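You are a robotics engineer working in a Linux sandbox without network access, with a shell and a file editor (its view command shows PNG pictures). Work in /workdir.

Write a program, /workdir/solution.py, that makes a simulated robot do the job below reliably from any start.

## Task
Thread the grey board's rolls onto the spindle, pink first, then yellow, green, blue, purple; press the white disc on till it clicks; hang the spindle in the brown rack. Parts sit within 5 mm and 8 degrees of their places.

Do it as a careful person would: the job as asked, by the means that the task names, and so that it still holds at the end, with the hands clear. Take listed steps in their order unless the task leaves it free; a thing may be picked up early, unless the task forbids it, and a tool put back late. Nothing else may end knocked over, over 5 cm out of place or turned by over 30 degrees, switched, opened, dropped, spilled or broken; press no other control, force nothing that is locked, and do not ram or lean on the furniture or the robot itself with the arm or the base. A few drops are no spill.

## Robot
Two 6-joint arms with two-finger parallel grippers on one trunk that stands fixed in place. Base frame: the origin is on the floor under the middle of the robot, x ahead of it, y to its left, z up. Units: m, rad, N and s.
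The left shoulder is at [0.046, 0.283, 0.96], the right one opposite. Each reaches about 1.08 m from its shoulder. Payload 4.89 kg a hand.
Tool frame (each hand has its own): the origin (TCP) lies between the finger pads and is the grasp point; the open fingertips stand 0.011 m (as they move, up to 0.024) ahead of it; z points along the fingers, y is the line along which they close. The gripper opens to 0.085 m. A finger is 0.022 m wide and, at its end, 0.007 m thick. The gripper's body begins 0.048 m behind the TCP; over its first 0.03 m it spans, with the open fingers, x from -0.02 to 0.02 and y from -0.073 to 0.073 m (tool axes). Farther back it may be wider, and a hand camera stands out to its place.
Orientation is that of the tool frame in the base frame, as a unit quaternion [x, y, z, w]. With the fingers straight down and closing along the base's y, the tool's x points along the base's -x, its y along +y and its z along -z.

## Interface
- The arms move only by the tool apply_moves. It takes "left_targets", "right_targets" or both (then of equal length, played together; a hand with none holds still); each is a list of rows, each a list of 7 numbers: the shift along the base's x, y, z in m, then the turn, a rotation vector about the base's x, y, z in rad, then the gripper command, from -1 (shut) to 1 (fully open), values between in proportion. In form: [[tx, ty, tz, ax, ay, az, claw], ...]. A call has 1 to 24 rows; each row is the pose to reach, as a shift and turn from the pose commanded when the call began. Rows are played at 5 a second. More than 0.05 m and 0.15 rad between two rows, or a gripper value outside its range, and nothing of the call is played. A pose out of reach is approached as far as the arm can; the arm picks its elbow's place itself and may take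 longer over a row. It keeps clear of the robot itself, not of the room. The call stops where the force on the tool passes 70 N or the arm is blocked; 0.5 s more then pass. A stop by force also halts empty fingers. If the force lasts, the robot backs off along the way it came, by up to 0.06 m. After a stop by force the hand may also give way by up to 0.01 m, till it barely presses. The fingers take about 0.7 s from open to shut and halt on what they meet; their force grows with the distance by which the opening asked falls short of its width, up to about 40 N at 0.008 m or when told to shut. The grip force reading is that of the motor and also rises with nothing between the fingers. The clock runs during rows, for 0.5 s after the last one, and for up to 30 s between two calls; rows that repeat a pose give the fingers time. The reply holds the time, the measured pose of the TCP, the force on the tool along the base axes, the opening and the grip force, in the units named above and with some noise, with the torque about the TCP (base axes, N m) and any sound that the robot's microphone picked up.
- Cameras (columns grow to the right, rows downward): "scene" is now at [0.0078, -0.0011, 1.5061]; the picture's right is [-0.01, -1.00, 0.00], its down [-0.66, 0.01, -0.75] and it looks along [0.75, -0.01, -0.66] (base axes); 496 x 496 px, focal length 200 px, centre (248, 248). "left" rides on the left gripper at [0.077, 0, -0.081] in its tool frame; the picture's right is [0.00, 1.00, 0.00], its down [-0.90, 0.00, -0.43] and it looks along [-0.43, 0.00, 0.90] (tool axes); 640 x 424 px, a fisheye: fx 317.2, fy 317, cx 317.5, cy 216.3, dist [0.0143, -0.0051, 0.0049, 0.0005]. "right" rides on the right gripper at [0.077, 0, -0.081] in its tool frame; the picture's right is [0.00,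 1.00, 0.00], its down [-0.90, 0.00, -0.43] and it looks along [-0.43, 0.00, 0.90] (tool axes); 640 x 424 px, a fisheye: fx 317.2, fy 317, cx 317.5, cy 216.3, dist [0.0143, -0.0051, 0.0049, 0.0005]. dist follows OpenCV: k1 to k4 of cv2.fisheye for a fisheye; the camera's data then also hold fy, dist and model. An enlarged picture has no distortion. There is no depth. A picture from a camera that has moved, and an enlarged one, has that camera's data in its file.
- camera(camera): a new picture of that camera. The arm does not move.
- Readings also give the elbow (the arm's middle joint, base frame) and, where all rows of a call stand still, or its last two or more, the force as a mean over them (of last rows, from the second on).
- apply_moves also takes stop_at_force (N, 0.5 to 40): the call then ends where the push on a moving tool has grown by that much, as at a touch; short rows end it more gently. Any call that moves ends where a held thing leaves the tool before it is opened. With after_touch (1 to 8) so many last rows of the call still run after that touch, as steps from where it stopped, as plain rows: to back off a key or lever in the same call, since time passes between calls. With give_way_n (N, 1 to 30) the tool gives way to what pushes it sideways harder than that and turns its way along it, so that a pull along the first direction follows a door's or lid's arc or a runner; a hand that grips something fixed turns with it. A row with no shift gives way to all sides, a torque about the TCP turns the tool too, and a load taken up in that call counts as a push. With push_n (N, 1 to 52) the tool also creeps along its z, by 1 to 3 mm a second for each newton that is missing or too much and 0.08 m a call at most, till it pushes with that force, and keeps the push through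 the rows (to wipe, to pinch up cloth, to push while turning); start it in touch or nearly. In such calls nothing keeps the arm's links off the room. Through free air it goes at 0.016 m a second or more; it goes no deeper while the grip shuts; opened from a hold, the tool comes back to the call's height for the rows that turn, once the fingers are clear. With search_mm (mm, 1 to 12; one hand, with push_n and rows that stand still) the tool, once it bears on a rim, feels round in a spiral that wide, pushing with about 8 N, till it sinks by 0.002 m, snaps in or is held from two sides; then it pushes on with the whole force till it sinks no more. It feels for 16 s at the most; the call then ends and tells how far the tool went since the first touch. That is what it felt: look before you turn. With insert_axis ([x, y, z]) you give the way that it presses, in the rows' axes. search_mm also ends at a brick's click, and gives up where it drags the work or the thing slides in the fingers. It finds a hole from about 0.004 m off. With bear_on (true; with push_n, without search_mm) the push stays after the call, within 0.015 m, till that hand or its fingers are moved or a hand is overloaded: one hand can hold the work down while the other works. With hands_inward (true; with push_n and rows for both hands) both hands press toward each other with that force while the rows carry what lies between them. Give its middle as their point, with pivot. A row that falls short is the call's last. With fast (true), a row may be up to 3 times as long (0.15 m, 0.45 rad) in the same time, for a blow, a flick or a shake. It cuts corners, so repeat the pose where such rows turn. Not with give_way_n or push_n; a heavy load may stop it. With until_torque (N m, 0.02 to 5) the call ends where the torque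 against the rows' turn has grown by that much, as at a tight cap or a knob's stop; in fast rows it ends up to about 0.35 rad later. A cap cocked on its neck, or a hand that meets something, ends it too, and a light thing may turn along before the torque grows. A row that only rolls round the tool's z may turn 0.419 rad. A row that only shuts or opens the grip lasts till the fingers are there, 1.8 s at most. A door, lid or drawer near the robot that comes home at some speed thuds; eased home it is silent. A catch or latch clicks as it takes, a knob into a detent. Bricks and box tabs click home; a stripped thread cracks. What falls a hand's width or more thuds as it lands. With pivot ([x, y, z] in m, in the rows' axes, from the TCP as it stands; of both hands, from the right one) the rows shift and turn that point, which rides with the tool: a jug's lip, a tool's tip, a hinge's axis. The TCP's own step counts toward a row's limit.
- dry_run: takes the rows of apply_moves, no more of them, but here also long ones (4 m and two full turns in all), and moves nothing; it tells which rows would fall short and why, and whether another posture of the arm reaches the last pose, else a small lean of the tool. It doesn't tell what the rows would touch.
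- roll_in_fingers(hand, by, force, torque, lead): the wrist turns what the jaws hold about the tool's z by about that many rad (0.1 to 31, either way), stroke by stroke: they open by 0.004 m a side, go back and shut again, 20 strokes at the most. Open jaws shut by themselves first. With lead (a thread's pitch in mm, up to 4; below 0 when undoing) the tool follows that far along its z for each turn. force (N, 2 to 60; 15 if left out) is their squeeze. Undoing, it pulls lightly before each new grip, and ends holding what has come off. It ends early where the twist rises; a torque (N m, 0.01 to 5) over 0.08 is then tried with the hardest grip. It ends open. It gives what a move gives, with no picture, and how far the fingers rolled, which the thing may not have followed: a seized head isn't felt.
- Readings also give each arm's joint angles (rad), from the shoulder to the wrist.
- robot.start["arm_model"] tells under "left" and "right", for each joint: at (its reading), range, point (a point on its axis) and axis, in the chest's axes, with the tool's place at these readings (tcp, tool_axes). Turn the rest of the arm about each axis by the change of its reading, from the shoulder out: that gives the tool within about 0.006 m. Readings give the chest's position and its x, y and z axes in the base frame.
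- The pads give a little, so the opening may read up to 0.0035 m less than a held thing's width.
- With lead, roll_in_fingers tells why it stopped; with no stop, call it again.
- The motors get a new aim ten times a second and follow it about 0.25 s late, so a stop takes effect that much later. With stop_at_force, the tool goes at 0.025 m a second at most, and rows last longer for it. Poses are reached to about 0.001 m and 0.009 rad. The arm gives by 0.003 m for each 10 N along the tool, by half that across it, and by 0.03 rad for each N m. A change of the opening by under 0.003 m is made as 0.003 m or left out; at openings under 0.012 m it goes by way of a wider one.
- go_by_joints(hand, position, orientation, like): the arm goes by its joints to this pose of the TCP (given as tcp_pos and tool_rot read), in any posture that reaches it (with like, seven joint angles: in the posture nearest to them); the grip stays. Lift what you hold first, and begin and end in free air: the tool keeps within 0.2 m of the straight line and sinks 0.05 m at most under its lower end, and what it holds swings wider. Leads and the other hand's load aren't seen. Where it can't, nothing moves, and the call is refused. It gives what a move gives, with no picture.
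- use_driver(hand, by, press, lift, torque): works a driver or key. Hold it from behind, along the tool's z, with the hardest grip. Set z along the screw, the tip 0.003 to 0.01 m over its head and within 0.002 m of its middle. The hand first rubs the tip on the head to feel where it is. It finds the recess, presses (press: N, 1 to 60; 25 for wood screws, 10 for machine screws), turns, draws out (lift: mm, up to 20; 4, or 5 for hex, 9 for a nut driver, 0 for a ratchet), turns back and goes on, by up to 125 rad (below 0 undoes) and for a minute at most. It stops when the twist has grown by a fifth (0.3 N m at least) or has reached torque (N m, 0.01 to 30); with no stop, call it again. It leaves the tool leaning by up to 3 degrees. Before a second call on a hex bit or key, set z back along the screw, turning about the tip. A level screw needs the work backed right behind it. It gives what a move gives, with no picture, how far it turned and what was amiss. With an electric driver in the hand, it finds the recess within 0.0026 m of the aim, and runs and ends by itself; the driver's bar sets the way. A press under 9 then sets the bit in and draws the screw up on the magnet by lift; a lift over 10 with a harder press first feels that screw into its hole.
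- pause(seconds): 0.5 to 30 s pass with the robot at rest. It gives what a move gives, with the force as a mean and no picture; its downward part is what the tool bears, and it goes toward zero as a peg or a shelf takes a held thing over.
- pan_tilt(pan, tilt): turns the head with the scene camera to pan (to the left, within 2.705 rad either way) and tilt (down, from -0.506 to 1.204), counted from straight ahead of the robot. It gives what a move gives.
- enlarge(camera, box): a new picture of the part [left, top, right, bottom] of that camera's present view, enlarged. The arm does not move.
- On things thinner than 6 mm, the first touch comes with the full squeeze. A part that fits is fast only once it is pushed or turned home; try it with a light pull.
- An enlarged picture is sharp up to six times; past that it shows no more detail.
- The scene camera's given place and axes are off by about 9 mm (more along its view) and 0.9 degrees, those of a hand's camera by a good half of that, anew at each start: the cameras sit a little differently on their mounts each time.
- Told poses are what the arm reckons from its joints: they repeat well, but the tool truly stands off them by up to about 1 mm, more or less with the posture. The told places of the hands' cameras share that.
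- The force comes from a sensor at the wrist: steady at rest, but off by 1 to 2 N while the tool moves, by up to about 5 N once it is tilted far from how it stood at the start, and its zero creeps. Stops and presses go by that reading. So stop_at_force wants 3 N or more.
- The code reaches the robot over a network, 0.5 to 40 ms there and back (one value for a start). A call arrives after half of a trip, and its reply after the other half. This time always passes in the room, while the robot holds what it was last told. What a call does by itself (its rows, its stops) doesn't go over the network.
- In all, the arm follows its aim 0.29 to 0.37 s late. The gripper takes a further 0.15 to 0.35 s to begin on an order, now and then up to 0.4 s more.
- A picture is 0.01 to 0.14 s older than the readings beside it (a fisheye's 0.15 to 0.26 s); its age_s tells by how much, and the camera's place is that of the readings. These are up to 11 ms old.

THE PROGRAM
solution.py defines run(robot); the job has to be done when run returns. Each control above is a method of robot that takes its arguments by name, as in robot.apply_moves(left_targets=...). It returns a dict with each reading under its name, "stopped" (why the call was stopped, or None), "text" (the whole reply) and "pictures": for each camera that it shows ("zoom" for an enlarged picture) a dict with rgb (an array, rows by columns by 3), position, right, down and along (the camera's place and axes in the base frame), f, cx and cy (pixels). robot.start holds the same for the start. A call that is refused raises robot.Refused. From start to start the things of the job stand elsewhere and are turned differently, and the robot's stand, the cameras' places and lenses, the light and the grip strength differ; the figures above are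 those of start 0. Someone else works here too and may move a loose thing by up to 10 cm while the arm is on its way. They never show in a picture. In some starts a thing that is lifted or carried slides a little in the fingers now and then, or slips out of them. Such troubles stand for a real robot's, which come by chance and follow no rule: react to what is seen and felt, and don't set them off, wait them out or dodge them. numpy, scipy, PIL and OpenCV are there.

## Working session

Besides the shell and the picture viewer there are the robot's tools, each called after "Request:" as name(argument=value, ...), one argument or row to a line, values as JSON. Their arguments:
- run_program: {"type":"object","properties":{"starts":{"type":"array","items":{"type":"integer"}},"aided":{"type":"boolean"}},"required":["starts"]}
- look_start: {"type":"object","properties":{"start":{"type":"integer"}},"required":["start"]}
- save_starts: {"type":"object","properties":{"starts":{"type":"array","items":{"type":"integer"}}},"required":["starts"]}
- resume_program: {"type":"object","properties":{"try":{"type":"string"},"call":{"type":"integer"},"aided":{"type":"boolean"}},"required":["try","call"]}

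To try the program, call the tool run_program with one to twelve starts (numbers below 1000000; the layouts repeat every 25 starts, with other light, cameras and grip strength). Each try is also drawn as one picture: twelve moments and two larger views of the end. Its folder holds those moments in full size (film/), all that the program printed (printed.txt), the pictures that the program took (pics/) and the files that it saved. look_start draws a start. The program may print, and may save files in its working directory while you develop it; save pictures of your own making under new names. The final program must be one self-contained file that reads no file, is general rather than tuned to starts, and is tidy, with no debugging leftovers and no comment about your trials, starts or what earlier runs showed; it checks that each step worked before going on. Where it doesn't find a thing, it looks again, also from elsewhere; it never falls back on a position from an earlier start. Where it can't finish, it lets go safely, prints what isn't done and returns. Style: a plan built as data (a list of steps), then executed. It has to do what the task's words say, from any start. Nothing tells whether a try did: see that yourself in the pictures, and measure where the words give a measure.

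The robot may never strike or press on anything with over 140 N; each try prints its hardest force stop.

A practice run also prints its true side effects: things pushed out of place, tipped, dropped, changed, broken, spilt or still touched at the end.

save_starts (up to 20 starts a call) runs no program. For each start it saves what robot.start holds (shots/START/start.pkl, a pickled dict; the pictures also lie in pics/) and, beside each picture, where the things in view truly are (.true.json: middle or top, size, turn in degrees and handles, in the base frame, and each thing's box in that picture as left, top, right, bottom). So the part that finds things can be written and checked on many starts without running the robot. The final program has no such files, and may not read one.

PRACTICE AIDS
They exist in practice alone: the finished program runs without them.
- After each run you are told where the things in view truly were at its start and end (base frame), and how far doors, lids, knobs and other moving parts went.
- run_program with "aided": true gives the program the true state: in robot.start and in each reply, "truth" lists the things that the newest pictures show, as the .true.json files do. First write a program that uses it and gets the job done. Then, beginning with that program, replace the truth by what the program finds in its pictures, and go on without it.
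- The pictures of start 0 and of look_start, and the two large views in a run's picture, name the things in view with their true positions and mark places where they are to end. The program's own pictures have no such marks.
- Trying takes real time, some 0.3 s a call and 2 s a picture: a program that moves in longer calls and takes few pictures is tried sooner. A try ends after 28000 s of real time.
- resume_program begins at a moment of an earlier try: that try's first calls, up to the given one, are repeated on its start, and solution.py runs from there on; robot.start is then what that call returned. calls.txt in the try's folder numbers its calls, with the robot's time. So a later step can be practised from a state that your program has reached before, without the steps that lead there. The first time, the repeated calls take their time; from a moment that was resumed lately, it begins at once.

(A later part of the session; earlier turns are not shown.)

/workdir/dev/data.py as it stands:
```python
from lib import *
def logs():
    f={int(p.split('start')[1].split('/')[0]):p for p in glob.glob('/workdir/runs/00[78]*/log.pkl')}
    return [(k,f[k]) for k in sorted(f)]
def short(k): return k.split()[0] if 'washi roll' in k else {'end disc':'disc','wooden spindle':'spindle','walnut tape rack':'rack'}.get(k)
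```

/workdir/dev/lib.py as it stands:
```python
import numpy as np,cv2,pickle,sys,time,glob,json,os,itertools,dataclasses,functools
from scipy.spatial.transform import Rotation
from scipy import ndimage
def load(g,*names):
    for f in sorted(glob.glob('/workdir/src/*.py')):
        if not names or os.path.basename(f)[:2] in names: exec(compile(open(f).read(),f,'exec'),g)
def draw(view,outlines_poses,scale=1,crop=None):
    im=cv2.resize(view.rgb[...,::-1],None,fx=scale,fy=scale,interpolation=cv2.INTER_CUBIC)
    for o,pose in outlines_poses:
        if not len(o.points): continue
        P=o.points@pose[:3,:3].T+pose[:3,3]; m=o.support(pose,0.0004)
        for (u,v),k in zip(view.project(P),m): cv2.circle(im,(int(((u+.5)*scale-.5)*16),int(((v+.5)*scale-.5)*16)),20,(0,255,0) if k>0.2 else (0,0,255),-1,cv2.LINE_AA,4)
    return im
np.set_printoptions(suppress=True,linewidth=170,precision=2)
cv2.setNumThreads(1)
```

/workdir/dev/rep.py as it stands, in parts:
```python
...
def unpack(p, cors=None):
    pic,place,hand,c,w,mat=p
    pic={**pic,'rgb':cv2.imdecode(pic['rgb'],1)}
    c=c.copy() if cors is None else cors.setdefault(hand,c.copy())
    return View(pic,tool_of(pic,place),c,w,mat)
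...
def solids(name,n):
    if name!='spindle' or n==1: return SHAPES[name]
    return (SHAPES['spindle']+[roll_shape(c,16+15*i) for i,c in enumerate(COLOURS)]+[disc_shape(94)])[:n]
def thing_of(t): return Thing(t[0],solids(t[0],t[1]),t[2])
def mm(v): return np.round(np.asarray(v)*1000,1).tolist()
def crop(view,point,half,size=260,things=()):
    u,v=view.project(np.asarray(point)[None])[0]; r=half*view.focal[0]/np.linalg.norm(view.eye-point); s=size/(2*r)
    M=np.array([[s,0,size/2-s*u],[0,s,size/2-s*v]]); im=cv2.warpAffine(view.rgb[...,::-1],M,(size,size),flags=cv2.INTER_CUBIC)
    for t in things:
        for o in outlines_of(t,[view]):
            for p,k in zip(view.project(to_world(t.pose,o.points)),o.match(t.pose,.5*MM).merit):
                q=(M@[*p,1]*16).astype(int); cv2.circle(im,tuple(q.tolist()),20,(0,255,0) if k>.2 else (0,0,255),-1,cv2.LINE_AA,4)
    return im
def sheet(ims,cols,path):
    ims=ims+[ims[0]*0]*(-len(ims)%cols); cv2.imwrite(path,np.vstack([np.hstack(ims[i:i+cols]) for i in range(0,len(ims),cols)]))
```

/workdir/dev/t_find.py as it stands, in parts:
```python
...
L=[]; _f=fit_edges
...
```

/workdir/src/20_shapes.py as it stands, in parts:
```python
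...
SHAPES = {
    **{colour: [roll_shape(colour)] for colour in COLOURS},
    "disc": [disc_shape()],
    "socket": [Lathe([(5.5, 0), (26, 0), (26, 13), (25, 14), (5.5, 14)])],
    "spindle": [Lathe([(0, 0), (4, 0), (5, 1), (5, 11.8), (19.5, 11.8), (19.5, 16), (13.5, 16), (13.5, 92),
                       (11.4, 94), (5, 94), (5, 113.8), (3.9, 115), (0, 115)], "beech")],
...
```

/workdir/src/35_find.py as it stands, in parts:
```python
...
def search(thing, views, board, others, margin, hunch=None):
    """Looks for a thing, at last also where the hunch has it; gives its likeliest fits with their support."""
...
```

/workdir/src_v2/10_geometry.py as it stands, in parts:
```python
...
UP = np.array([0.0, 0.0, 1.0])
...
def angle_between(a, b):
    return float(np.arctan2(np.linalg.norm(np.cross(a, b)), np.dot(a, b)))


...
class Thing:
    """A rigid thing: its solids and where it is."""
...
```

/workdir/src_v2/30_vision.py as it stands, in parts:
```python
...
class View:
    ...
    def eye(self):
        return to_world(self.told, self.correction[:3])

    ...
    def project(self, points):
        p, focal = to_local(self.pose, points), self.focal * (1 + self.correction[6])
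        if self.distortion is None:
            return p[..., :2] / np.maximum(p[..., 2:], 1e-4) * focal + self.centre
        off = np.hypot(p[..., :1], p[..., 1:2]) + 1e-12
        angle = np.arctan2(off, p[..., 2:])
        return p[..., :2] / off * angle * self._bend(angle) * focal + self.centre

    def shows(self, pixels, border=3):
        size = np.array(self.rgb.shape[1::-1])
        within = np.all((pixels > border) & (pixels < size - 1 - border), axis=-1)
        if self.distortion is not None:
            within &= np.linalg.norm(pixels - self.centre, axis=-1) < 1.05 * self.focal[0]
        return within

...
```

```bash
cd /workdir; cat src/70_* src/80_* src/90_*; cat dev/build.sh; cat dev/rep.py dev/t_find.py dev/sum.py
```

```text
# ---------------------------------------------------------------- the job's skills

SURVEY = [  # from the board's middle: ahead and outward; the hand's heading outward, its lean; the distance
    (0.00, 0.00, -25, 5, 0.38), (-0.03, 0.19, 0, 5, 0.36), (0.00, 0.21, 70, -5, 0.31),
    (0.02, 0.17, 0, -20, 0.35), (0.13, 0.06, -15, 15, 0.34), (0.00, 0.10, -80, 0, 0.32),
]
WIDER_SURVEY = [
    (-0.12, 0.08, 0, -15, 0.32), (-0.08, 0.33, 30, 0, 0.34), (0.12, 0.33, 30, 10, 0.34), (0.22, 0.12, 0, 25, 0.34),
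]
CLOSE_UPS = [(0, 0, -40, 0, 0.3), (0, 0, 40, -10, 0.3)]
SPOTS_AHEAD = [(0.75, 0.12), (0.75, 0.4), (0.95, 0.2), (0.55, 0.2)]   # where each hand looks for the board
NUDGES = np.array([(0, 0, 0)] * 4 + [(1.5, 0, 0), (-1.5, 0, 0), (0, 1.5, 0), (0, -1.5, 0)]) * MM
TOUCH, HARDEST_PRESS = 5, 52   # N


class Job:
    """What is known about the things, and the skills that move them."""

    def __init__(self, robot):
        self.hands = [Hand(robot, "left"), Hand(robot, "right")]
        self.board = None
        self.shapes = {name: SHAPES[name] for name in ("rack", "spindle", *RINGS, "socket")}
        self.things = {}     # those that are at rest in a known place, by name
        self.meant = {}      # those that were picked up, each at the place where it was to go

    def others(self, *names):
        return [thing for thing in self.things.values() if thing.name not in names]

    def space(self):
        return Space(self.board, self.things.values())

    # ---- moving about

    def travel(self, hand, goal):
        for leg in self.space().route(hand, goal):
            hand.follow(leg)

    def park(self, hand):
        goal = frame((0.47, 0.48 * hand.side, 1.05), tool_axes(0, 0))
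        if np.linalg.norm((goal - hand.aim)[:3, 3]) > 0.01:
            self.travel(hand, goal)

    def make_way(self, hand):
        self.park(self.hands[hand is self.hands[0]])

    def pictures_from(self, target, viewpoints, subject=None):
        """Pictures round a target from each viewpoint by the right hand, then mirrored by the left."""
        views = []
        for hand, (ahead, outward, heading, lean, distance) in itertools.product(self.hands[::-1], viewpoints):
            aim = target + (ahead, outward * hand.side, 0)
            pose = viewpoint(self.space(), hand, aim, heading * hand.side, lean, distance)
            if pose is not None:
                self.make_way(hand)
                self.travel(hand, pose)
                views.append(hand.look_at(subject, 0.02) if subject else hand.look(self.board))
        return views

    # ---- looking

    def find_board(self):
        self.board = Thing("board", SHAPES["board"], frame((0.8, 0, DESK_HEIGHT + BOARD_THICKNESS)))
        views = []
        for ahead, outward in SPOTS_AHEAD:
            views += self.pictures_from(DESK_HEIGHT * UP, [(ahead, outward, 0, -5, 0.4)])
            if board := find_board(views):
                self.board = board
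                return
        raise Trouble("the grey board is not to be seen")

    def take_stock(self):
        """Looks over the whole board with both hands and finds every thing."""
        for hand in self.hands:
            if hand.asked < FULL_OPENING:
                self.park(hand)
                hand.grip(FULL_OPENING)
        views = self.pictures_from(self.board.place, SURVEY)
        for hand in self.hands:
            calibrate_on_pads([view for view in views if view.correction is hand.correction][:4])
        self.board = find_board(views) or self.board
        calibrate(views, [self.board], (8, 8, 6, 6, 4, 4, 3, 3, 2, 2, 1.5, 1, 1))
        found = {name: track(thing, views, self.others(name), tipped(thing)) for name, thing in self.things.items()}
        self.things = {name: thing for name, thing in found.items() if thing}
        if self.seek(views, 0.06) and self.seek(views, 0.15):
            views += self.pictures_from(self.board.place, WIDER_SURVEY)
            if self.seek(views, 0.15) and (missing := self.seek(views, 0.3)):
                raise Trouble(f"not to be seen: {', '.join(missing)}")
        calibrate(views, [self.board, *self.things.values()], (2, 1.5, 1.5, 1, 1, 1))
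        self.things = {name: trued(thing, self.board) for name, thing in self.things.items()}

    def seek(self, views, margin):
        """Searches for the things whose places are not known; returns the names of those still missing."""
        for name in [name for name in self.shapes if name not in self.things]:
            others = self.others()
            thing = Thing(name, self.shapes[name], np.eye(4))
            for fit, held in search(thing, views, self.board, others, margin, self.meant.get(name)):
                if held <= PLAIN:
                    fit = track(fit, self.pictures_from(fit.middle, CLOSE_UPS, fit), others, tumbled(fit))
                if fit:
                    self.things[name] = fit
                    break
        return [name for name in self.shapes if name not in self.things]

    def check(self, hand, name, seated=True):
        """Takes a close look at a thing that is at rest, and notes where it is."""
        thing, others = self.things[name], self.others(name)
        if hand.load:
            others.append(hand.load.at(hand.pose @ hand.load.pose))
        view = hand.look_at(thing)
        found = track(thing, [view], others, [] if seated else tipped(thing))
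        if found is None:
            raise Trouble(f"the {name} is not where it was")
        self.things[name] = found if seated else trued(found, self.board, unit(view.eye - found.middle))
        return self.things[name]

    def check_load(self, hand):
        """Sees how the load lies in the fingers; returns whether that is about as it was thought to."""
        before = hand.load
        load = before.at(hand.pose @ before.pose)
        view = hand.look_at(load, 0.25 * np.ptp(load.bounds, axis=0).max())
        load = track_load(load, view, self.others())
        if load is None:
            raise Trouble(f"the {before.name} does not show in the fingers")
        hand.load = load.at(inverse(view.tool) @ load.pose)
        return np.linalg.norm(hand.load.middle - before.middle) < 7 * MM and hand.load.axis @ before.axis > 0.99

    # ---- picking up and putting down

    def come_to(self, name, hand, grip, pose):
        """Brings the hand before a thing and looks at it; returns the tool's pose for the grip."""
        back = frame(-grip.standoff * UP)
        self.make_way(hand)
        hand.grip(grip.width + 2 * grip.gap)
        self.travel(hand, self.things[name].pose @ pose @ back)
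        thing = self.check(hand, name, seated=self.socket_seat().holds(self.things[name]))
        if grasp_room(self.space(), hand.side, thing, grip, shifted(thing.pose @ pose, 2.5 * MM * UP), -1) < 0:
            raise Trouble(f"the {name} lies otherwise than it seemed")
        hand.move(thing.pose @ pose @ back)
        return thing.pose @ pose

    def pick_up(self, name, hand, grip, pose):
        grasp = self.come_to(name, hand, grip, pose)
        before = hand.aim
        if hand.feel(grasp, TOUCH + 1) > 1.5 * MM:
            hand.move(before)
            raise Trouble(f"the fingers met something on their way to the {name}")
        hand.grip(grip.width - 8 * MM)
        if abs(hand.opening - grip.width) > 4 * MM:
            hand.grip(grip.width + 2 * grip.gap)
            hand.move(before)
            raise Trouble(f"the fingers did not close on the {name}")
        thing = self.things.pop(name)
        hand.load = thing.at(inverse(hand.pose) @ thing.pose)
        hand.move(shifted(hand.aim, 0.025 * UP))
        return hand

    def shift(self, name, grips, seat):
        """Lays a thing down afresh, where one of the grips can take it to its seat."""
        thing, rest = self.things[name], self.space().without(name)
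        places = (pose for pose in resting_places(rest, thing)
                  if self.choose(thing.at(self.board.pose @ pose), grips, seat))
        halt = self.halt(itertools.islice(places, 8))
        if name == "spindle":
            grips = BARE_SHIFTING_GRIPS if len(thing.solids) == 1 else LOADED_SHIFTING_GRIPS
        choice = self.choose(thing, grips, halt)
        if choice is None:
            raise Trouble(f"neither hand can take the {name} as it lies")
        hand = self.pick_up(name, *choice)
        self.check_load(hand)
        self.lay_down(hand, halt)
        self.check(hand, name, seated=False)

    def halt(self, places):
        return Seat(self.board, list(places), 0.04, 0.04)

    def choose(self, thing, grips, seat):
        return choose_grasp(Space(self.board, [thing, *self.others(thing.name)]), self.hands, thing, grips, seat)

    def seating(self, hand, seat):
        _, seating = best_seating(self.space(), hand.side, hand.load, hand.opening, seat, 0)
        if seating is None:
            raise Trouble(f"the {hand.load.name} cannot be set down as it is held")
        return seating

    def lay_down(self, hand, halt):
        home = self.board.pose @ self.seating(hand, halt) @ inverse(hand.load.pose)
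        self.travel(hand, shifted(home, halt.entry * UP))
        self.lower(hand)

    def lower(self, hand):
        """Lowers the load till it rests on something, and lets go."""
        hand.feel(shifted(hand.aim, (self.board.place - hand.aim[:3, 3]) * UP), TOUCH)
        self.let_go(hand, hand.pose @ hand.load.pose, UP)

    def insert(self, hand, seat):
        """Lines the load up with its seat by sight, lowers it in by feel and lets go."""
        for nudge in NUDGES:
            seating = self.seating(hand, seat)
            mouth = shifted(seat.host.pose @ seating @ inverse(hand.load.pose), seat.entry * seat.host.axis)
            self.travel(hand, viewing_pose(self.space(), hand, mouth, seat.host))
            if not self.check_load(hand):
                continue
            seat.host = self.check(hand, seat.host.name)
            home, axis = seat.host.pose @ frame(nudge) @ seating @ inverse(hand.load.pose), seat.host.axis
            hand.move(shifted(home, seat.entry * axis))
            if hand.feel(shifted(home, -1.5 * MM * axis), TOUCH) < seat.leeway + 1.5 * MM:
                return self.let_go(hand, seat.host.pose @ seating, axis)
            hand.move(shifted(home, seat.entry * axis))
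        raise Trouble(f"the {hand.load.name} does not go home on the {seat.host.name}")

    def let_go(self, hand, resting, direction):
        thing, hand.load = hand.load.at(resting), None
        self.things[thing.name] = thing
        hand.grip(hand.opening + 2 * RELEASE_GAP + MM)
        hand.move(way_out(self.space(), hand, direction))

    def put(self, name, grips, seat):
        """Gets a thing into its seat, unless it is there, and sees that it is."""
        if seat.holds(self.things[name]):
            return
        choice = self.choose(self.things[name], grips, seat)
        if choice is None:
            self.shift(name, grips, seat)
            choice = self.choose(self.things[name], grips, seat)
        if choice is None:
            raise Trouble(f"neither hand can take the {name} to the {seat.host.name}")
        self.meant[name] = self.things[name].at(seat.host.pose @ seat.poses[0])
        hand = self.pick_up(name, *choice)
        self.insert(hand, seat)
        if not seat.holds(self.check(hand, name)):
            raise Trouble(f"the {name} does not sit right on the {seat.host.name}")

    def mount(self, name, solid):
        """From here on the thing counts as a part of the spindle."""
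        del self.shapes[name], self.things[name]
        self.shapes["spindle"] = [*self.shapes["spindle"], solid]
        self.things["spindle"] = Thing("spindle", self.shapes["spindle"], self.things["spindle"].pose)

    def put_loads_down(self):
        for hand in self.hands:
            if hand.load:
                with contextlib.suppress(Trouble):
                    self.lay_down(hand, self.halt(resting_places(self.space(), hand.load, (0, 0.35, -0.35, 0.7, -0.7))))
            if hand.load:
                self.lower(hand)

    # ---- the steps

    def socket_seat(self):
        return Seat(self.things["socket"], [frame((SOCKET_HEIGHT - PIN_LENGTH) * UP)], PIN_LENGTH + 5 * MM, 3.5 * MM)

    def stand_spindle(self):
        self.put("spindle", BARE_GRIPS, self.socket_seat())

    def thread(self, colour):
        lift = FLANGE_TOP + COLOURS.index(colour) * ROLL_WIDTH
        seat = ring_seat(self.things["spindle"], self.things[colour], lift, DISC_SEAT - 8 * MM - lift)
        self.put(colour, ROLL_GRIPS, seat)
        self.mount(colour, roll_shape(colour, lift / MM))

    def set_disc_on(self):
        for hand in self.hands:
            hand.sounds.clear()
        self.put("disc", DISC_GRIPS, ring_seat(self.things["spindle"], self.things["disc"], DISC_SEAT, 8 * MM))
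        self.mount("disc", disc_shape(DISC_SEAT / MM))

    def clicked(self):
        return any("snap" in sound or "click" in sound for hand in self.hands for sound in hand.sounds)

    def press_disc(self):
        choice = self.choose(self.things["spindle"], PRESSING_GRIPS, None)
        if choice is None:
            raise Trouble("neither hand can press on the disc")
        hand = choice[0]
        over = self.come_to("spindle", *choice)
        hand.move(over)
        if not 0 < hand.feel(shifted(over, -9 * MM * UP), TOUCH) < 8 * MM:
            raise Trouble("the fingertips do not find the disc where it should be")
        hand.press(-UP, HARDEST_PRESS, self.clicked)
        hand.move(way_out(self.space(), hand, UP))
        if not self.clicked():
            raise Trouble("the disc does not click")

    def hang_spindle(self):
        middle = (PIN_LENGTH + DISC_SEAT + DISC_WIDTH) / 2
        poses = [frame((-way * middle, 0, HANG_HEIGHT), turn((0, way * np.pi / 2, 0))) for way in (1, -1)]
        self.put("spindle", LOADED_GRIPS, Seat(self.things["rack"], poses, 0.046, 5 * MM))

    def clear_hands(self):
        self.put_loads_down()
        for hand in self.hands:
            self.park(hand)


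# ---------------------------------------------------------------- the plan

PLAN = [  # what is done, the skill that does it, and whether a new look round comes before another attempt
    ("find the grey board", Job.find_board, False),
    ("find the things", Job.take_stock, False),
    ("stand the spindle in the board's socket", Job.stand_spindle, True),
    *[(f"thread the {colour} roll", functools.partial(Job.thread, colour=colour), True) for colour in COLOURS],
    ("set the white disc on", Job.set_disc_on, True),
    ("press the disc till it clicks", Job.press_disc, True),
    ("hang the spindle in the rack", Job.hang_spindle, True),
    ("take the hands away", Job.clear_hands, False),
]
ATTEMPTS = 6


def carry_out(robot, job, what, skill, look_again):
    """Returns whether the step was done."""
    for attempt in range(ATTEMPTS):
        try:
            if attempt and look_again:
                job.put_loads_down()
                job.take_stock()
            skill(job)
            return True
        except (Trouble, robot.Refused) as trouble:
            print(f"{what}: {trouble}")
    return False


def run(robot):
    job = Job(robot)
    for done, step in enumerate(PLAN):
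        if not carry_out(robot, job, *step):
            carry_out(robot, job, *PLAN[-1])
            print("not done:", "; ".join(what for what, *_ in PLAN[done:-1] or PLAN[-1:]))
            return
    print("done")




# ================================================================ DEV ONLY
import pickle, time, traceback
_LOG = []; _N = [0]; _TRUTH = {}; _JOB = []; _KEEP = []; _FIRST = {}; _REST = set()
def _say(*a): _LOG.append(' '.join(str(x) for x in a))
def _mm(v): return np.round(np.asarray(v) * 1000, 1).tolist()
def _short(k): return k.split()[0] if 'washi roll' in k else {'end disc':'disc','wooden spindle':'spindle','walnut tape rack':'rack'}.get(k)
class _Spy:
    def __init__(s, robot): s.r = robot; s.start = robot.start; s.Refused = robot.Refused; s.n = 0
    def __getattr__(s, name):
        def call(**k):
            r = getattr(s.r, name)(**k); s.n += 1
            for t in r.get('truth') or []:
                n = _short(t['name']); j = _JOB[0]
                if n in _TRUTH and n in j.things and n in _REST:
                    d = np.array(t['centre']) - _TRUTH[n][1]['centre']
                    if np.abs(d).max() > .0015 or abs(t['tilt'] - _TRUTH[n][1]['tilt']) > 2 or n == 'rack' and abs(t['yaw'] - _TRUTH[n][1]['yaw']) > 1.5: _say(f"!! [{_TRUTH[n][0]}-{s.n}] SHIFT {n} {_mm(d)} yaw {t['yaw'] - _TRUTH[n][1]['yaw']} tilt {t['tilt']}")
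                (_REST.add if n in j.things else _REST.discard)(n)
                if _short(t['name']): _TRUTH[_short(t['name'])] = (s.n, t); _FIRST.setdefault(_short(t['name']), t)
            odd = {q: r[q] for q in r if 'sound' in q or 'heard' in q or 'mic' in q}
            if r.get('stopped') or odd or 'click' in r['text'] or 'thud' in r['text']: _say(f'  [{s.n}] {name} stopped={str(r.get("stopped")).replace("the force on the tool changed by as much as was asked", "TOUCH")[:44 if "as much as was asked" in str(r.get("stopped")) else 300]}', odd)
            return r
        return call
_fit = fit_edges; _LAST = []
def fit_edges(thing, views, others, slack, spread, *a):
    r = _fit(thing, views, others, slack, spread, *a); _LAST.append(r); return r
def _overlay(view, things, others, name):
    im = view.rgb[..., ::-1].copy()
    for t in things:
        for o in outlines_of(t, [view], others):
            for (u, v), k in zip(view.project(to_world(t.pose, o.points)), o.match(t.pose, .5 * MM).merit):
                cv2.circle(im, (int(u * 16), int(v * 16)), 22, (0, 255, 0) if k > .2 else (0, 0, 255), -1, cv2.LINE_AA, 4)
    cv2.imwrite(name, im)
def _truth(t, n=None):
    if t.name not in _TRUTH: return ''
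    k, tr = _TRUTH[t.name]
    return f"true@{k} {_mm(t.middle - tr['centre'])} tilt {np.degrees(angle_between(t.axis, UP)):.1f}/{tr['tilt']}"
_track = track
def track(thing, views, others, *a, **k):
    _LAST.clear(); r = _track(thing, views, others, *a, **k); t, held = ([f for f in _LAST if f[0] is r] or [max(_LAST, key=lambda f: f[1])])[0]; _N[0] += 1
    _say(f'  [{_JOB[1].n}] track#{_N[0]} {thing.name} sup {held:.2f} n{len(_LAST)} moved {_mm(t.middle - thing.middle)} turned {np.degrees(angle_between(t.axis, thing.axis)):.1f}', _truth(t), '' if r else 'LOST')
    if len(views) == 1:
        _overlay(views[0], [t], others, f'dbg_{_N[0]:02d}_{thing.name}.jpg')
        _KEEP.append((_N[0], _pack(views[0]), [(x.name, len(x.solids), x.pose) for x in (thing, t, *others)], [x.pose for x in (a[0] if a else [])], {}, _TRUTH.get(thing.name)))
    return r
_search = search
def search(thing, views, *a, **k):
    _LAST.clear(); r = _search(thing, views, *a, **k)
    _say(f'  search {thing.name}', sorted([round(h, 2) for _, h in _LAST])[::-1][:4], 'NONE' if not r else f'at {_mm(r[0][0].middle)} ' + _truth(r[0][0]))
    return r
_vinit = View.__init__
def _vi(self, picture, place, correction, opening, *a, **k):
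    _vinit(self, picture, place, correction, opening, *a, **k); self._args = (picture, place, correction, opening)
View.__init__ = _vi
def _pack(v):
    p, place, c, w = v._args
    return ({**p, 'rgb': cv2.imencode('.png', p['rgb'])[1]}, place, 'left' if c is _JOB[0].hands[0].correction else 'right', c.copy(), w, v.mat_colour)
def _wrap(cls, name, after=None, before=None):
    f = getattr(cls, name)
    def g(self, *a, **k):
        if before: before(self, *a, **k)
        r = f(self, *a, **k)
        if after: after(self, r, *a, **k)
        return r
    setattr(cls, name, g)
_wrap(Hand, 'feel', lambda h, r, goal, force, **k: _say(f'  [{_JOB[1].n}] feel short {r * 1000:.1f} off {_mm((h.pose - goal)[:3, 3])} F {h.force.round(1).tolist()}'))
_wrap(Hand, 'grip', lambda h, r, w: _say(f'  [{_JOB[1].n}] grip {h.name} {w * 1000:.1f} -> {h.opening * 1000:.1f} {h.reading[h.name + "_finger_force"]}N'))
_wrap(Hand, 'press', lambda h, r, *a: _say(f'  [{_JOB[1].n}] pressed'))
_SURVEYS = []
_wrap(Job, 'pictures_from', lambda j, r, *a, **k: _SURVEYS.append([_pack(v) for v in r]))
_choose = choose_grasp
def choose_grasp(space, hands, thing, grips, seat):
    r = _choose(space, hands, thing, grips, seat)
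    if thing is _JOB[0].things.get(thing.name): _say('  grasp', thing.name, r and f'{r[0].name} lean {np.degrees(np.arctan2(-r[1].pose[2, 0], -r[1].pose[2, 2])):.0f} cost {r[1].cost:.2f}')
    return r
_tinit = Trouble.__init__
def _ti(self, *a): _tinit(self, *a); _say(f'!! [{_JOB[1].n}] TROUBLE', *a)
Trouble.__init__ = _ti
_jinit = Job.__init__
def _ji(self, robot): _JOB[:] = [self, robot]; _jinit(self, robot)
Job.__init__ = _ji
def _step(what, step):
    def g(job): _say(f'== [{_JOB[1].n}] {what}'); return step(job)
    return g
PLAN = [(p[0], _step(p[0], p[1]), *p[2:]) for p in PLAN]
_run = run
def run(robot):
    t0 = time.process_time()
    try:
        _run(_Spy(robot))
        if '_extra' in globals(): _extra(*_JOB)
    except Exception as e:
        _say(traceback.format_exc()[-900:] if not isinstance(e, Trouble) else ''); print('EXC', repr(e)[:150])
    _say('cpu', round(time.process_time() - t0), 'calls', _JOB[1].n, [_mm(h.correction) for h in _JOB[0].hands])
    open('log.txt', 'w').write('\n'.join(_LOG) + '\n')
    pickle.dump(dict(surveys=_SURVEYS, tracks=_KEEP, truth=_TRUTH, first=_FIRST, things=[(x.name, len(x.solids), x.pose) for x in _JOB[0].things.values()], board=_JOB[0].board.pose), open('dbg.pkl', 'wb'))
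#!/bin/bash
# build.sh [final] [extra.py]
cd /workdir
if [ "$1" = final ]; then cat src/[0-8]*.py > solution.py; else cat src/*.py $1 > solution.py; fi
python3 -c "import ast;ast.parse(open('solution.py').read())" && wc -l solution.py
from lib import *
load(globals(),'00','10','20','30','35','40','50','60')
def unpack(p, cors=None):
    pic,place,hand,c,w,mat=p
    pic={**pic,'rgb':cv2.imdecode(pic['rgb'],1)}
    c=c.copy() if cors is None else cors.setdefault(hand,c.copy())
    return View(pic,tool_of(pic,place),c,w,mat)
def tool_of(picture,place):
    if np.shape(place)==(4,4): return place
    axes = turn(rotvec_of(np.column_stack([picture["right"], picture["down"], picture["along"]])))
    return frame(place, axes @ CAMERA_MOUNT[:3, :3].T)
def solids(name,n):
    if name!='spindle' or n==1: return SHAPES[name]
    return (SHAPES['spindle']+[roll_shape(c,16+15*i) for i,c in enumerate(COLOURS)]+[disc_shape(94)])[:n]
def thing_of(t): return Thing(t[0],solids(t[0],t[1]),t[2])
def mm(v): return np.round(np.asarray(v)*1000,1).tolist()
def crop(view,point,half,size=260,things=()):
    u,v=view.project(np.asarray(point)[None])[0]; r=half*view.focal[0]/np.linalg.norm(view.eye-point); s=size/(2*r)
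    M=np.array([[s,0,size/2-s*u],[0,s,size/2-s*v]]); im=cv2.warpAffine(view.rgb[...,::-1],M,(size,size),flags=cv2.INTER_CUBIC)
    for t in things:
        for o in outlines_of(t,[view]):
            for p,k in zip(view.project(to_world(t.pose,o.points)),o.match(t.pose,.5*MM).merit):
                q=(M@[*p,1]*16).astype(int); cv2.circle(im,tuple(q.tolist()),20,(0,255,0) if k>.2 else (0,0,255),-1,cv2.LINE_AA,4)
    return im
def sheet(ims,cols,path):
    ims=ims+[ims[0]*0]*(-len(ims)%cols); cv2.imwrite(path,np.vstack([np.hstack(ims[i:i+cols]) for i in range(0,len(ims),cols)]))
# t_find.py old | run-prefixes ; env ONLY=disc,socket
from rep import *
from data import logs, short
import rep
from multiprocessing import Pool
L=[]; _f=fit_edges
def fe(*a):
    r=_f(*a); L.append(r); return r
rep.fit_edges=fe
NAMES=("rack", "spindle", *COLOURS, "disc", "socket")
def one(f):
    t0=time.time(); C={'left':np.zeros(7),'right':np.zeros(7)}
    if f.endswith('log.pkl'):
        Lg,T=pickle.load(open(f,'rb')); T={short(n):t for n,t in T.items() if short(n)}
        V=[View(l['pic'],tool_of(l['pic'],l['pos']),C[l['hand']],l['w']) for l in Lg if l['tag']=='survey']
        b=None
    else:
        D=pickle.load(open(f,'rb')); V=[unpack(p,C) for p in [s for s in D['surveys'] if len(s)>=9][0]]; T=D['first']
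    for h in C: calibrate_on_pads([v for v in V if v.correction is C[h]][:4])
    b=find_board(V); calibrate(V,[b],[8,8,6,6,4,4,3,3,2,2,1.5,1,1])
    for v in V: v.balance(b)
    found=[]; res={}
    for n in os.environ.get('ONLY',','.join(NAMES)).split(','):
        L.clear(); t=(search(Thing(n,SHAPES[n],np.eye(4)),V,b,found,0.15 if n=='spindle' else .06) or [[None]])[0][0]
        tr=T.get(n)
        if t is None: res[n]=[max([h for _,h in L],default=0),0,99,99,99,99]; continue
        found.append(t); h=[h for x,h in L if x is t][0]
        e=(t.middle-tr['centre'])*1000 if tr else to_local(b.pose,t.place)*1000*np.sign(b.pose[0,0])-[20.5,75.3,0]
        res[n]=[h,max([h for x,h in L if np.linalg.norm(x.middle-t.middle)>.02],default=0),*e,np.degrees(np.arccos(abs(t.axis[2])))-(min(tr["tilt"],180-tr["tilt"]) if tr else 0)]
    return f.split('/')[-2],res,time.time()-t0
if __name__=='__main__':
    fs=[f for _,f in logs()] if sys.argv[1]=='old' else [f for a in sys.argv[1:] for f in sorted(glob.glob(f'/workdir/runs/{a}/dbg.pkl'))]
    with Pool(2) as p: R=p.map(one,fs,1)
    print('time',np.mean([r[2] for r in R]))
    for n in R[0][1]:
        A=np.array([r[1][n] for r in R]); bad=(np.abs(A[:,2:5]).max(1)>2.5)|(np.abs(A[:,5])>6); G=A[~bad] if (~bad).any() else A
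        print(n,'edge',G[:,0].min().round(2),np.median(G[:,0]).round(2),'rival',G[:,1].max().round(2),'err',G[:,2:].mean(0).round(1),G[:,2:].std(0).round(1))
        for r,a in zip(np.array([r[0] for r in R])[bad],A[bad][:8]): print('    BAD',r,a)
# sum.py run-glob : what is worth a look in the logs
import sys,glob,re
for a in sys.argv[1:]:
  for f in sorted(glob.glob(f'/workdir/runs/{a}/log.txt'),key=lambda f:int(re.search(r'start(\d+)',f)[1])):
    L=open(f).read().splitlines(); print('#',f.split('/')[-2],L[-1][:18]); n=0
    for i,l in enumerate(L):
        show=l.startswith('!!') or 'LOST' in l or 'NONE' in l or 'Traceback' in l or 'Error' in l
        if 'stopped=' in l and 'TOUCH' not in l and "'snap'" not in l: show=True
        m=re.search(r'true@(\d+) \[(.*?)\] tilt ([\d.]+)/(\d+)',l)
        k=re.match(r'\s*\[(\d+)\]',l)
        if m and (not k or k[1]==m[1]):
            e=[float(x) for x in m[2].split(',')]; d=abs(float(m[3])-int(m[4])); d=min(d,abs(180-float(m[3])-int(m[4])))
            if max(map(abs,e))>2.6 or d>6: show=True
        m=re.search(r'sup ([\d.]+)',l)
        if m and float(m[1])<.37: show=True
        m=re.search(r'moved \[(.*?)\]',l)
        if m and max(abs(float(x)) for x in m[1].split(','))>4: show=True
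        m=re.search(r'feel short ([-\d.]+)',l)
        if m and float(m[1])>5.5: show=True
        if show:
            n+=1
            if n<=14: print(l[:190].replace(', ',','))
```

```bash
cd /workdir/dev; export OMP_NUM_THREADS=1 OPENBLAS_NUM_THREADS=1; cat lib.py; cat t_one.py; grep -n -i -E "trouble|==|search" ../runs/022_start8/log.txt | head -40
```

```text
import numpy as np,cv2,pickle,sys,time,glob,json,os,itertools,dataclasses,functools
from scipy.spatial.transform import Rotation
from scipy import ndimage
def load(g,*names):
    for f in sorted(glob.glob('/workdir/src/*.py')):
        if not names or os.path.basename(f)[:2] in names: exec(compile(open(f).read(),f,'exec'),g)
def draw(view,outlines_poses,scale=1,crop=None):
    im=cv2.resize(view.rgb[...,::-1],None,fx=scale,fy=scale,interpolation=cv2.INTER_CUBIC)
    for o,pose in outlines_poses:
        if not len(o.points): continue
        P=o.points@pose[:3,:3].T+pose[:3,3]; m=o.support(pose,0.0004)
        for (u,v),k in zip(view.project(P),m): cv2.circle(im,(int(((u+.5)*scale-.5)*16),int(((v+.5)*scale-.5)*16)),20,(0,255,0) if k>0.2 else (0,0,255),-1,cv2.LINE_AA,4)
    return im
np.set_printoptions(suppress=True,linewidth=170,precision=2)
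cv2.setNumThreads(1)
# t_one.py run:name ...
from t_find import *
def prep(f):
    C={'left':np.zeros(7),'right':np.zeros(7)}
    if f.endswith('log.pkl'):
        Lg,T=pickle.load(open(f,'rb')); T={short(n):t for n,t in T.items() if short(n)}
        V=[View(l['pic'],tool_of(l['pic'],l['pos']),C[l['hand']],l['w']) for l in Lg if l['tag']=='survey']
    else:
        D=pickle.load(open(f,'rb')); V=[unpack(p,C) for p in [s for s in D['surveys'] if len(s)>=9][0]]; T=D['first']
    for h in C: calibrate_on_pads([v for v in V if v.correction is C[h]][:4])
    b=find_board(V); calibrate(V,[b],[8,8,6,6,4,4,3,3,2,2,1.5,1,1])
    for v in V: v.balance(b)
    return V,b,T
_m=match_tints; M=[]
def mt(*a):
    for x in _m(*a): M.append(x); yield x
rep.match_tints=mt
def case(a):
    r,n=a.split(':'); f=(glob.glob(f'/workdir/runs/{r}/log.pkl')+glob.glob(f'/workdir/runs/{r}/dbg.pkl'))[0]; V,b,T=prep(f); tr=T[n]; c=np.array(tr['centre'])
    L.clear(); M.clear(); t=(search(Thing(n,SHAPES[n],np.eye(4)),V,b,[],0.06) or [[None]])[0][0]
    o=f"{a} true {c} yaw {tr['yaw']} tilt {tr['tilt']} local {mm(to_local(b.pose,c))}\n"
    o+='  tints '+str([(mm(x.middle-c),round(np.degrees(np.arctan2(x.pose[1,0],x.pose[0,0])))) for x in M if np.linalg.norm(x.middle-c)<.04][:3])+f' of {len(M)}\n'
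    near=sorted([x for x in L if np.linalg.norm(x[0].middle-c)<.04],key=lambda x:-x[1])
    o+='  fits '+str([(round(h,2),mm(x.middle-c),round(np.degrees(angle_between(x.axis,UP)))) for x,h in near[:4]])
    th=Thing(n,SHAPES[n],np.eye(4)); s=settled(th.at(frame(c-th.middle,turn(UP*np.radians(tr['yaw'])))),b); ft,h=fe(s,V,[],RESTING,[.005],SETTLING)
    o+=f"\n  from truth: settled {mm(s.middle-c)} tilt {np.degrees(angle_between(s.axis,UP)):.0f} -> {h:.2f} {mm(ft.middle-c)}"
    ims=[crop(v,c,.9*np.ptp(th.bounds,axis=0).max()+.01,things=[t or (near[0][0] if near else ft)]) for v in V if v.shows(v.project(c[None]))[0]]
    return o,(ims+[np.zeros((260,260,3),np.uint8)]*6)[:6]
if __name__=='__main__':
    with Pool(2) as p: R=p.map(case,sys.argv[1:],1)
    for o,_ in R: print(o)
    sheet(sum([i for _,i in R],[]),6,'/tmp/m.jpg')
1:== [0] find the grey board
2:== [6] find the things
3:  search rack [0.51] at [845.5, -115.3, 792.0] true@32 [0.5, -0.3, 1.0] tilt 0.2/0
4:  search spindle [0.5] at [846.6, 202.6, 816.8] true@32 [0.6, -0.4, 0.8] tilt 0.1/0
5:  search pink [0.52, 0.38, 0.38] at [675.4, 43.4, 764.4] true@32 [0.4, -0.6, 0.4] tilt 19.9/19
6:  search yellow [0.56, 0.56] at [896.1, -285.8, 766.6] true@32 [0.1, 0.2, 0.6] tilt 3.0/0
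7:  search green [0.54, 0.54] at [761.6, 84.6, 766.6] true@32 [0.6, -0.4, 0.6] tilt 1.0/0
8:  search blue [0.61, 0.6, 0.47, 0.45] at [676.2, -172.1, 764.1] true@32 [1.2, -0.1, 0.1] tilt 20.7/20
9:  search purple [0.51, 0.51] at [738.6, -70.3, 766.6] true@32 [0.6, -0.3, 0.6] tilt 0.8/0
10:  search disc [0.48, 0.36, 0.29, 0.24] at [927.7, -46.0, 761.2] true@32 [0.7, -1.0, 1.2] tilt 18.0/18
11:  search socket [0.45] at [820.8, 34.6, 766.0] 
12:== [32] stand the spindle in the board's socket
23:== [48] thread the pink roll
34:== [67] thread the yellow roll
41:!! [82] TROUBLE the yellow slipped out of the fingers
51:  search yellow [0.26, 0.26, 0.25, 0.25] at [856.0, -56.4, 798.7] true@112 [14.0, 7.6, -32.3] tilt 100.0/0
54:== [135] thread the yellow roll
57:!! [135] TROUBLE neither hand can take the yellow as it lies
66:  search yellow [0.24, 0.24, 0.23, 0.23] at [863.8, -65.2, 797.4] true@162 [21.8, -1.2, -33.6] tilt 69.4/0
68:  search yellow [0.22, 0.22, 0.22, 0.22] NONE
69:  search yellow [0.21, 0.21, 0.19, 0.19] NONE
70:  search yellow [] NONE
71:!! [196] TROUBLE not to be seen: yellow
79:  search yellow [0.23, 0.23, 0.22, 0.22] NONE
80:  search yellow [0.22, 0.22, 0.2, 0.2] NONE
81:  search yellow [] NONE
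82:  search yellow [0.19, 0.19] NONE
83:!! [245] TROUBLE not to be seen: yellow
91:  search yellow [0.24, 0.23, 0.2, 0.2] NONE
92:  search yellow [0.25, 0.25, 0.24, 0.24] at [856.2, -56.5, 799.9] true@273 [14.2, 7.5, -31.1] tilt 99.2/0
94:  search yellow [0.2, 0.19] NONE
95:  search yellow [0.2, 0.19] NONE
96:!! [306] TROUBLE not to be seen: yellow
104:  search yellow [0.23, 0.23, 0.21, 0.21] NONE
105:  search yellow [0.23, 0.23, 0.2, 0.2] NONE
106:  search yellow [0.2, 0.2] NONE
107:  search yellow [0.22, 0.22] NONE
108:!! [355] TROUBLE not to be seen: yellow
109:== [355] take the hands away
```

```bash
cd /workdir/dev; export OMP_NUM_THREADS=1 OPENBLAS_NUM_THREADS=1; cat > t_re.py <<'E'
# t_re.py run name : search for a thing in each later survey of a run
from t_find import *
r,n=sys.argv[1:3]
D=pickle.load(open(glob.glob(f'/workdir/runs/{r}/dbg.pkl')[0],'rb'))
tr=D['truth'][n][1]; c=np.array(tr['centre'])
b=Thing('board',SHAPES['board'],D['board']); others=[thing_of(t) for t in D['things'] if t[0]!=n]
S=[s for s in D['surveys'] if len(s)>=9][1:3]
ims=[]
for s in S:
    V=[unpack(p) for p in s]; t0=time.time(); L.clear()
    R=search(Thing(n,solids(n,1),np.eye(4)),V,b,others,.06)
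    print([(round(h,2),mm(f.middle-c),round(np.degrees(angle_between(f.axis,UP)))) for f,h in R],tr['tilt'],len(L),round(time.time()-t0))
    ims+=([crop(v,c,.05,things=[R[0][0]] if R else []) for v in V if v.shows(v.project(c[None]))[0]]+[np.zeros((260,260,3),np.uint8)]*6)[:6]
sheet(ims,6,'/tmp/m.jpg')
E
python3 t_re.py 022_start8 yellow
```

```text
[(0.6, [-0.1, -0.5, 0.9], 1)] 0 6 6
[(0.6, [-0.0, -0.5, 0.9], 1)] 0 8 7
```

```bash
cd /workdir/dev; export OMP_NUM_THREADS=1 OPENBLAS_NUM_THREADS=1; time python3 t_find.py old 2>&1 | tail -30
```

```text
time 13.049967090288797
rack edge 0.44 0.48 rival 0.0 err [ 0.1 -0.1  0.5  0.3] [0.6 0.5 0.5 0.2]
spindle edge 0.43 0.48 rival 0.26 err [ 0.  -0.2  0.2  0.1] [0.4 0.4 0.5 0.3]
pink edge 0.46 0.5 rival 0.0 err [ 0.1 -0.3  0.4  1.7] [0.5 0.5 0.6 0.7]
yellow edge 0.47 0.52 rival 0.0 err [ 0.1 -0.1 -0.2  1.5] [0.5 0.8 0.6 0.9]
green edge 0.47 0.52 rival 0.0 err [-0.1 -0.   0.3  1. ] [0.4 0.6 0.7 0.7]
blue edge 0.45 0.57 rival 0.0 err [ 0.2 -0.1  0.1  0.6] [0.6 0.7 0.7 0.8]
purple edge 0.43 0.49 rival 0.0 err [ 0.1 -0.2  0.3  1.7] [0.3 0.5 0.6 0.9]
disc edge 0.42 0.52 rival 0.25 err [-0.  -0.5  0.5  0.6] [0.5 0.6 0.5 1. ]
socket edge 0.36 0.42 rival 0.31 err [-0.4 -0.8  0.4  0.9] [0.2 0.7 0.4 0.3]
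    BAD 007_start5 [ 0.45  0.   -0.44 -2.53  0.32  0.73]
real	2m42.241s
user	5m4.338s
sys	0m6.052s
```

```bash
cd /workdir; dev/build.sh
```

```text
1721 solution.py
```

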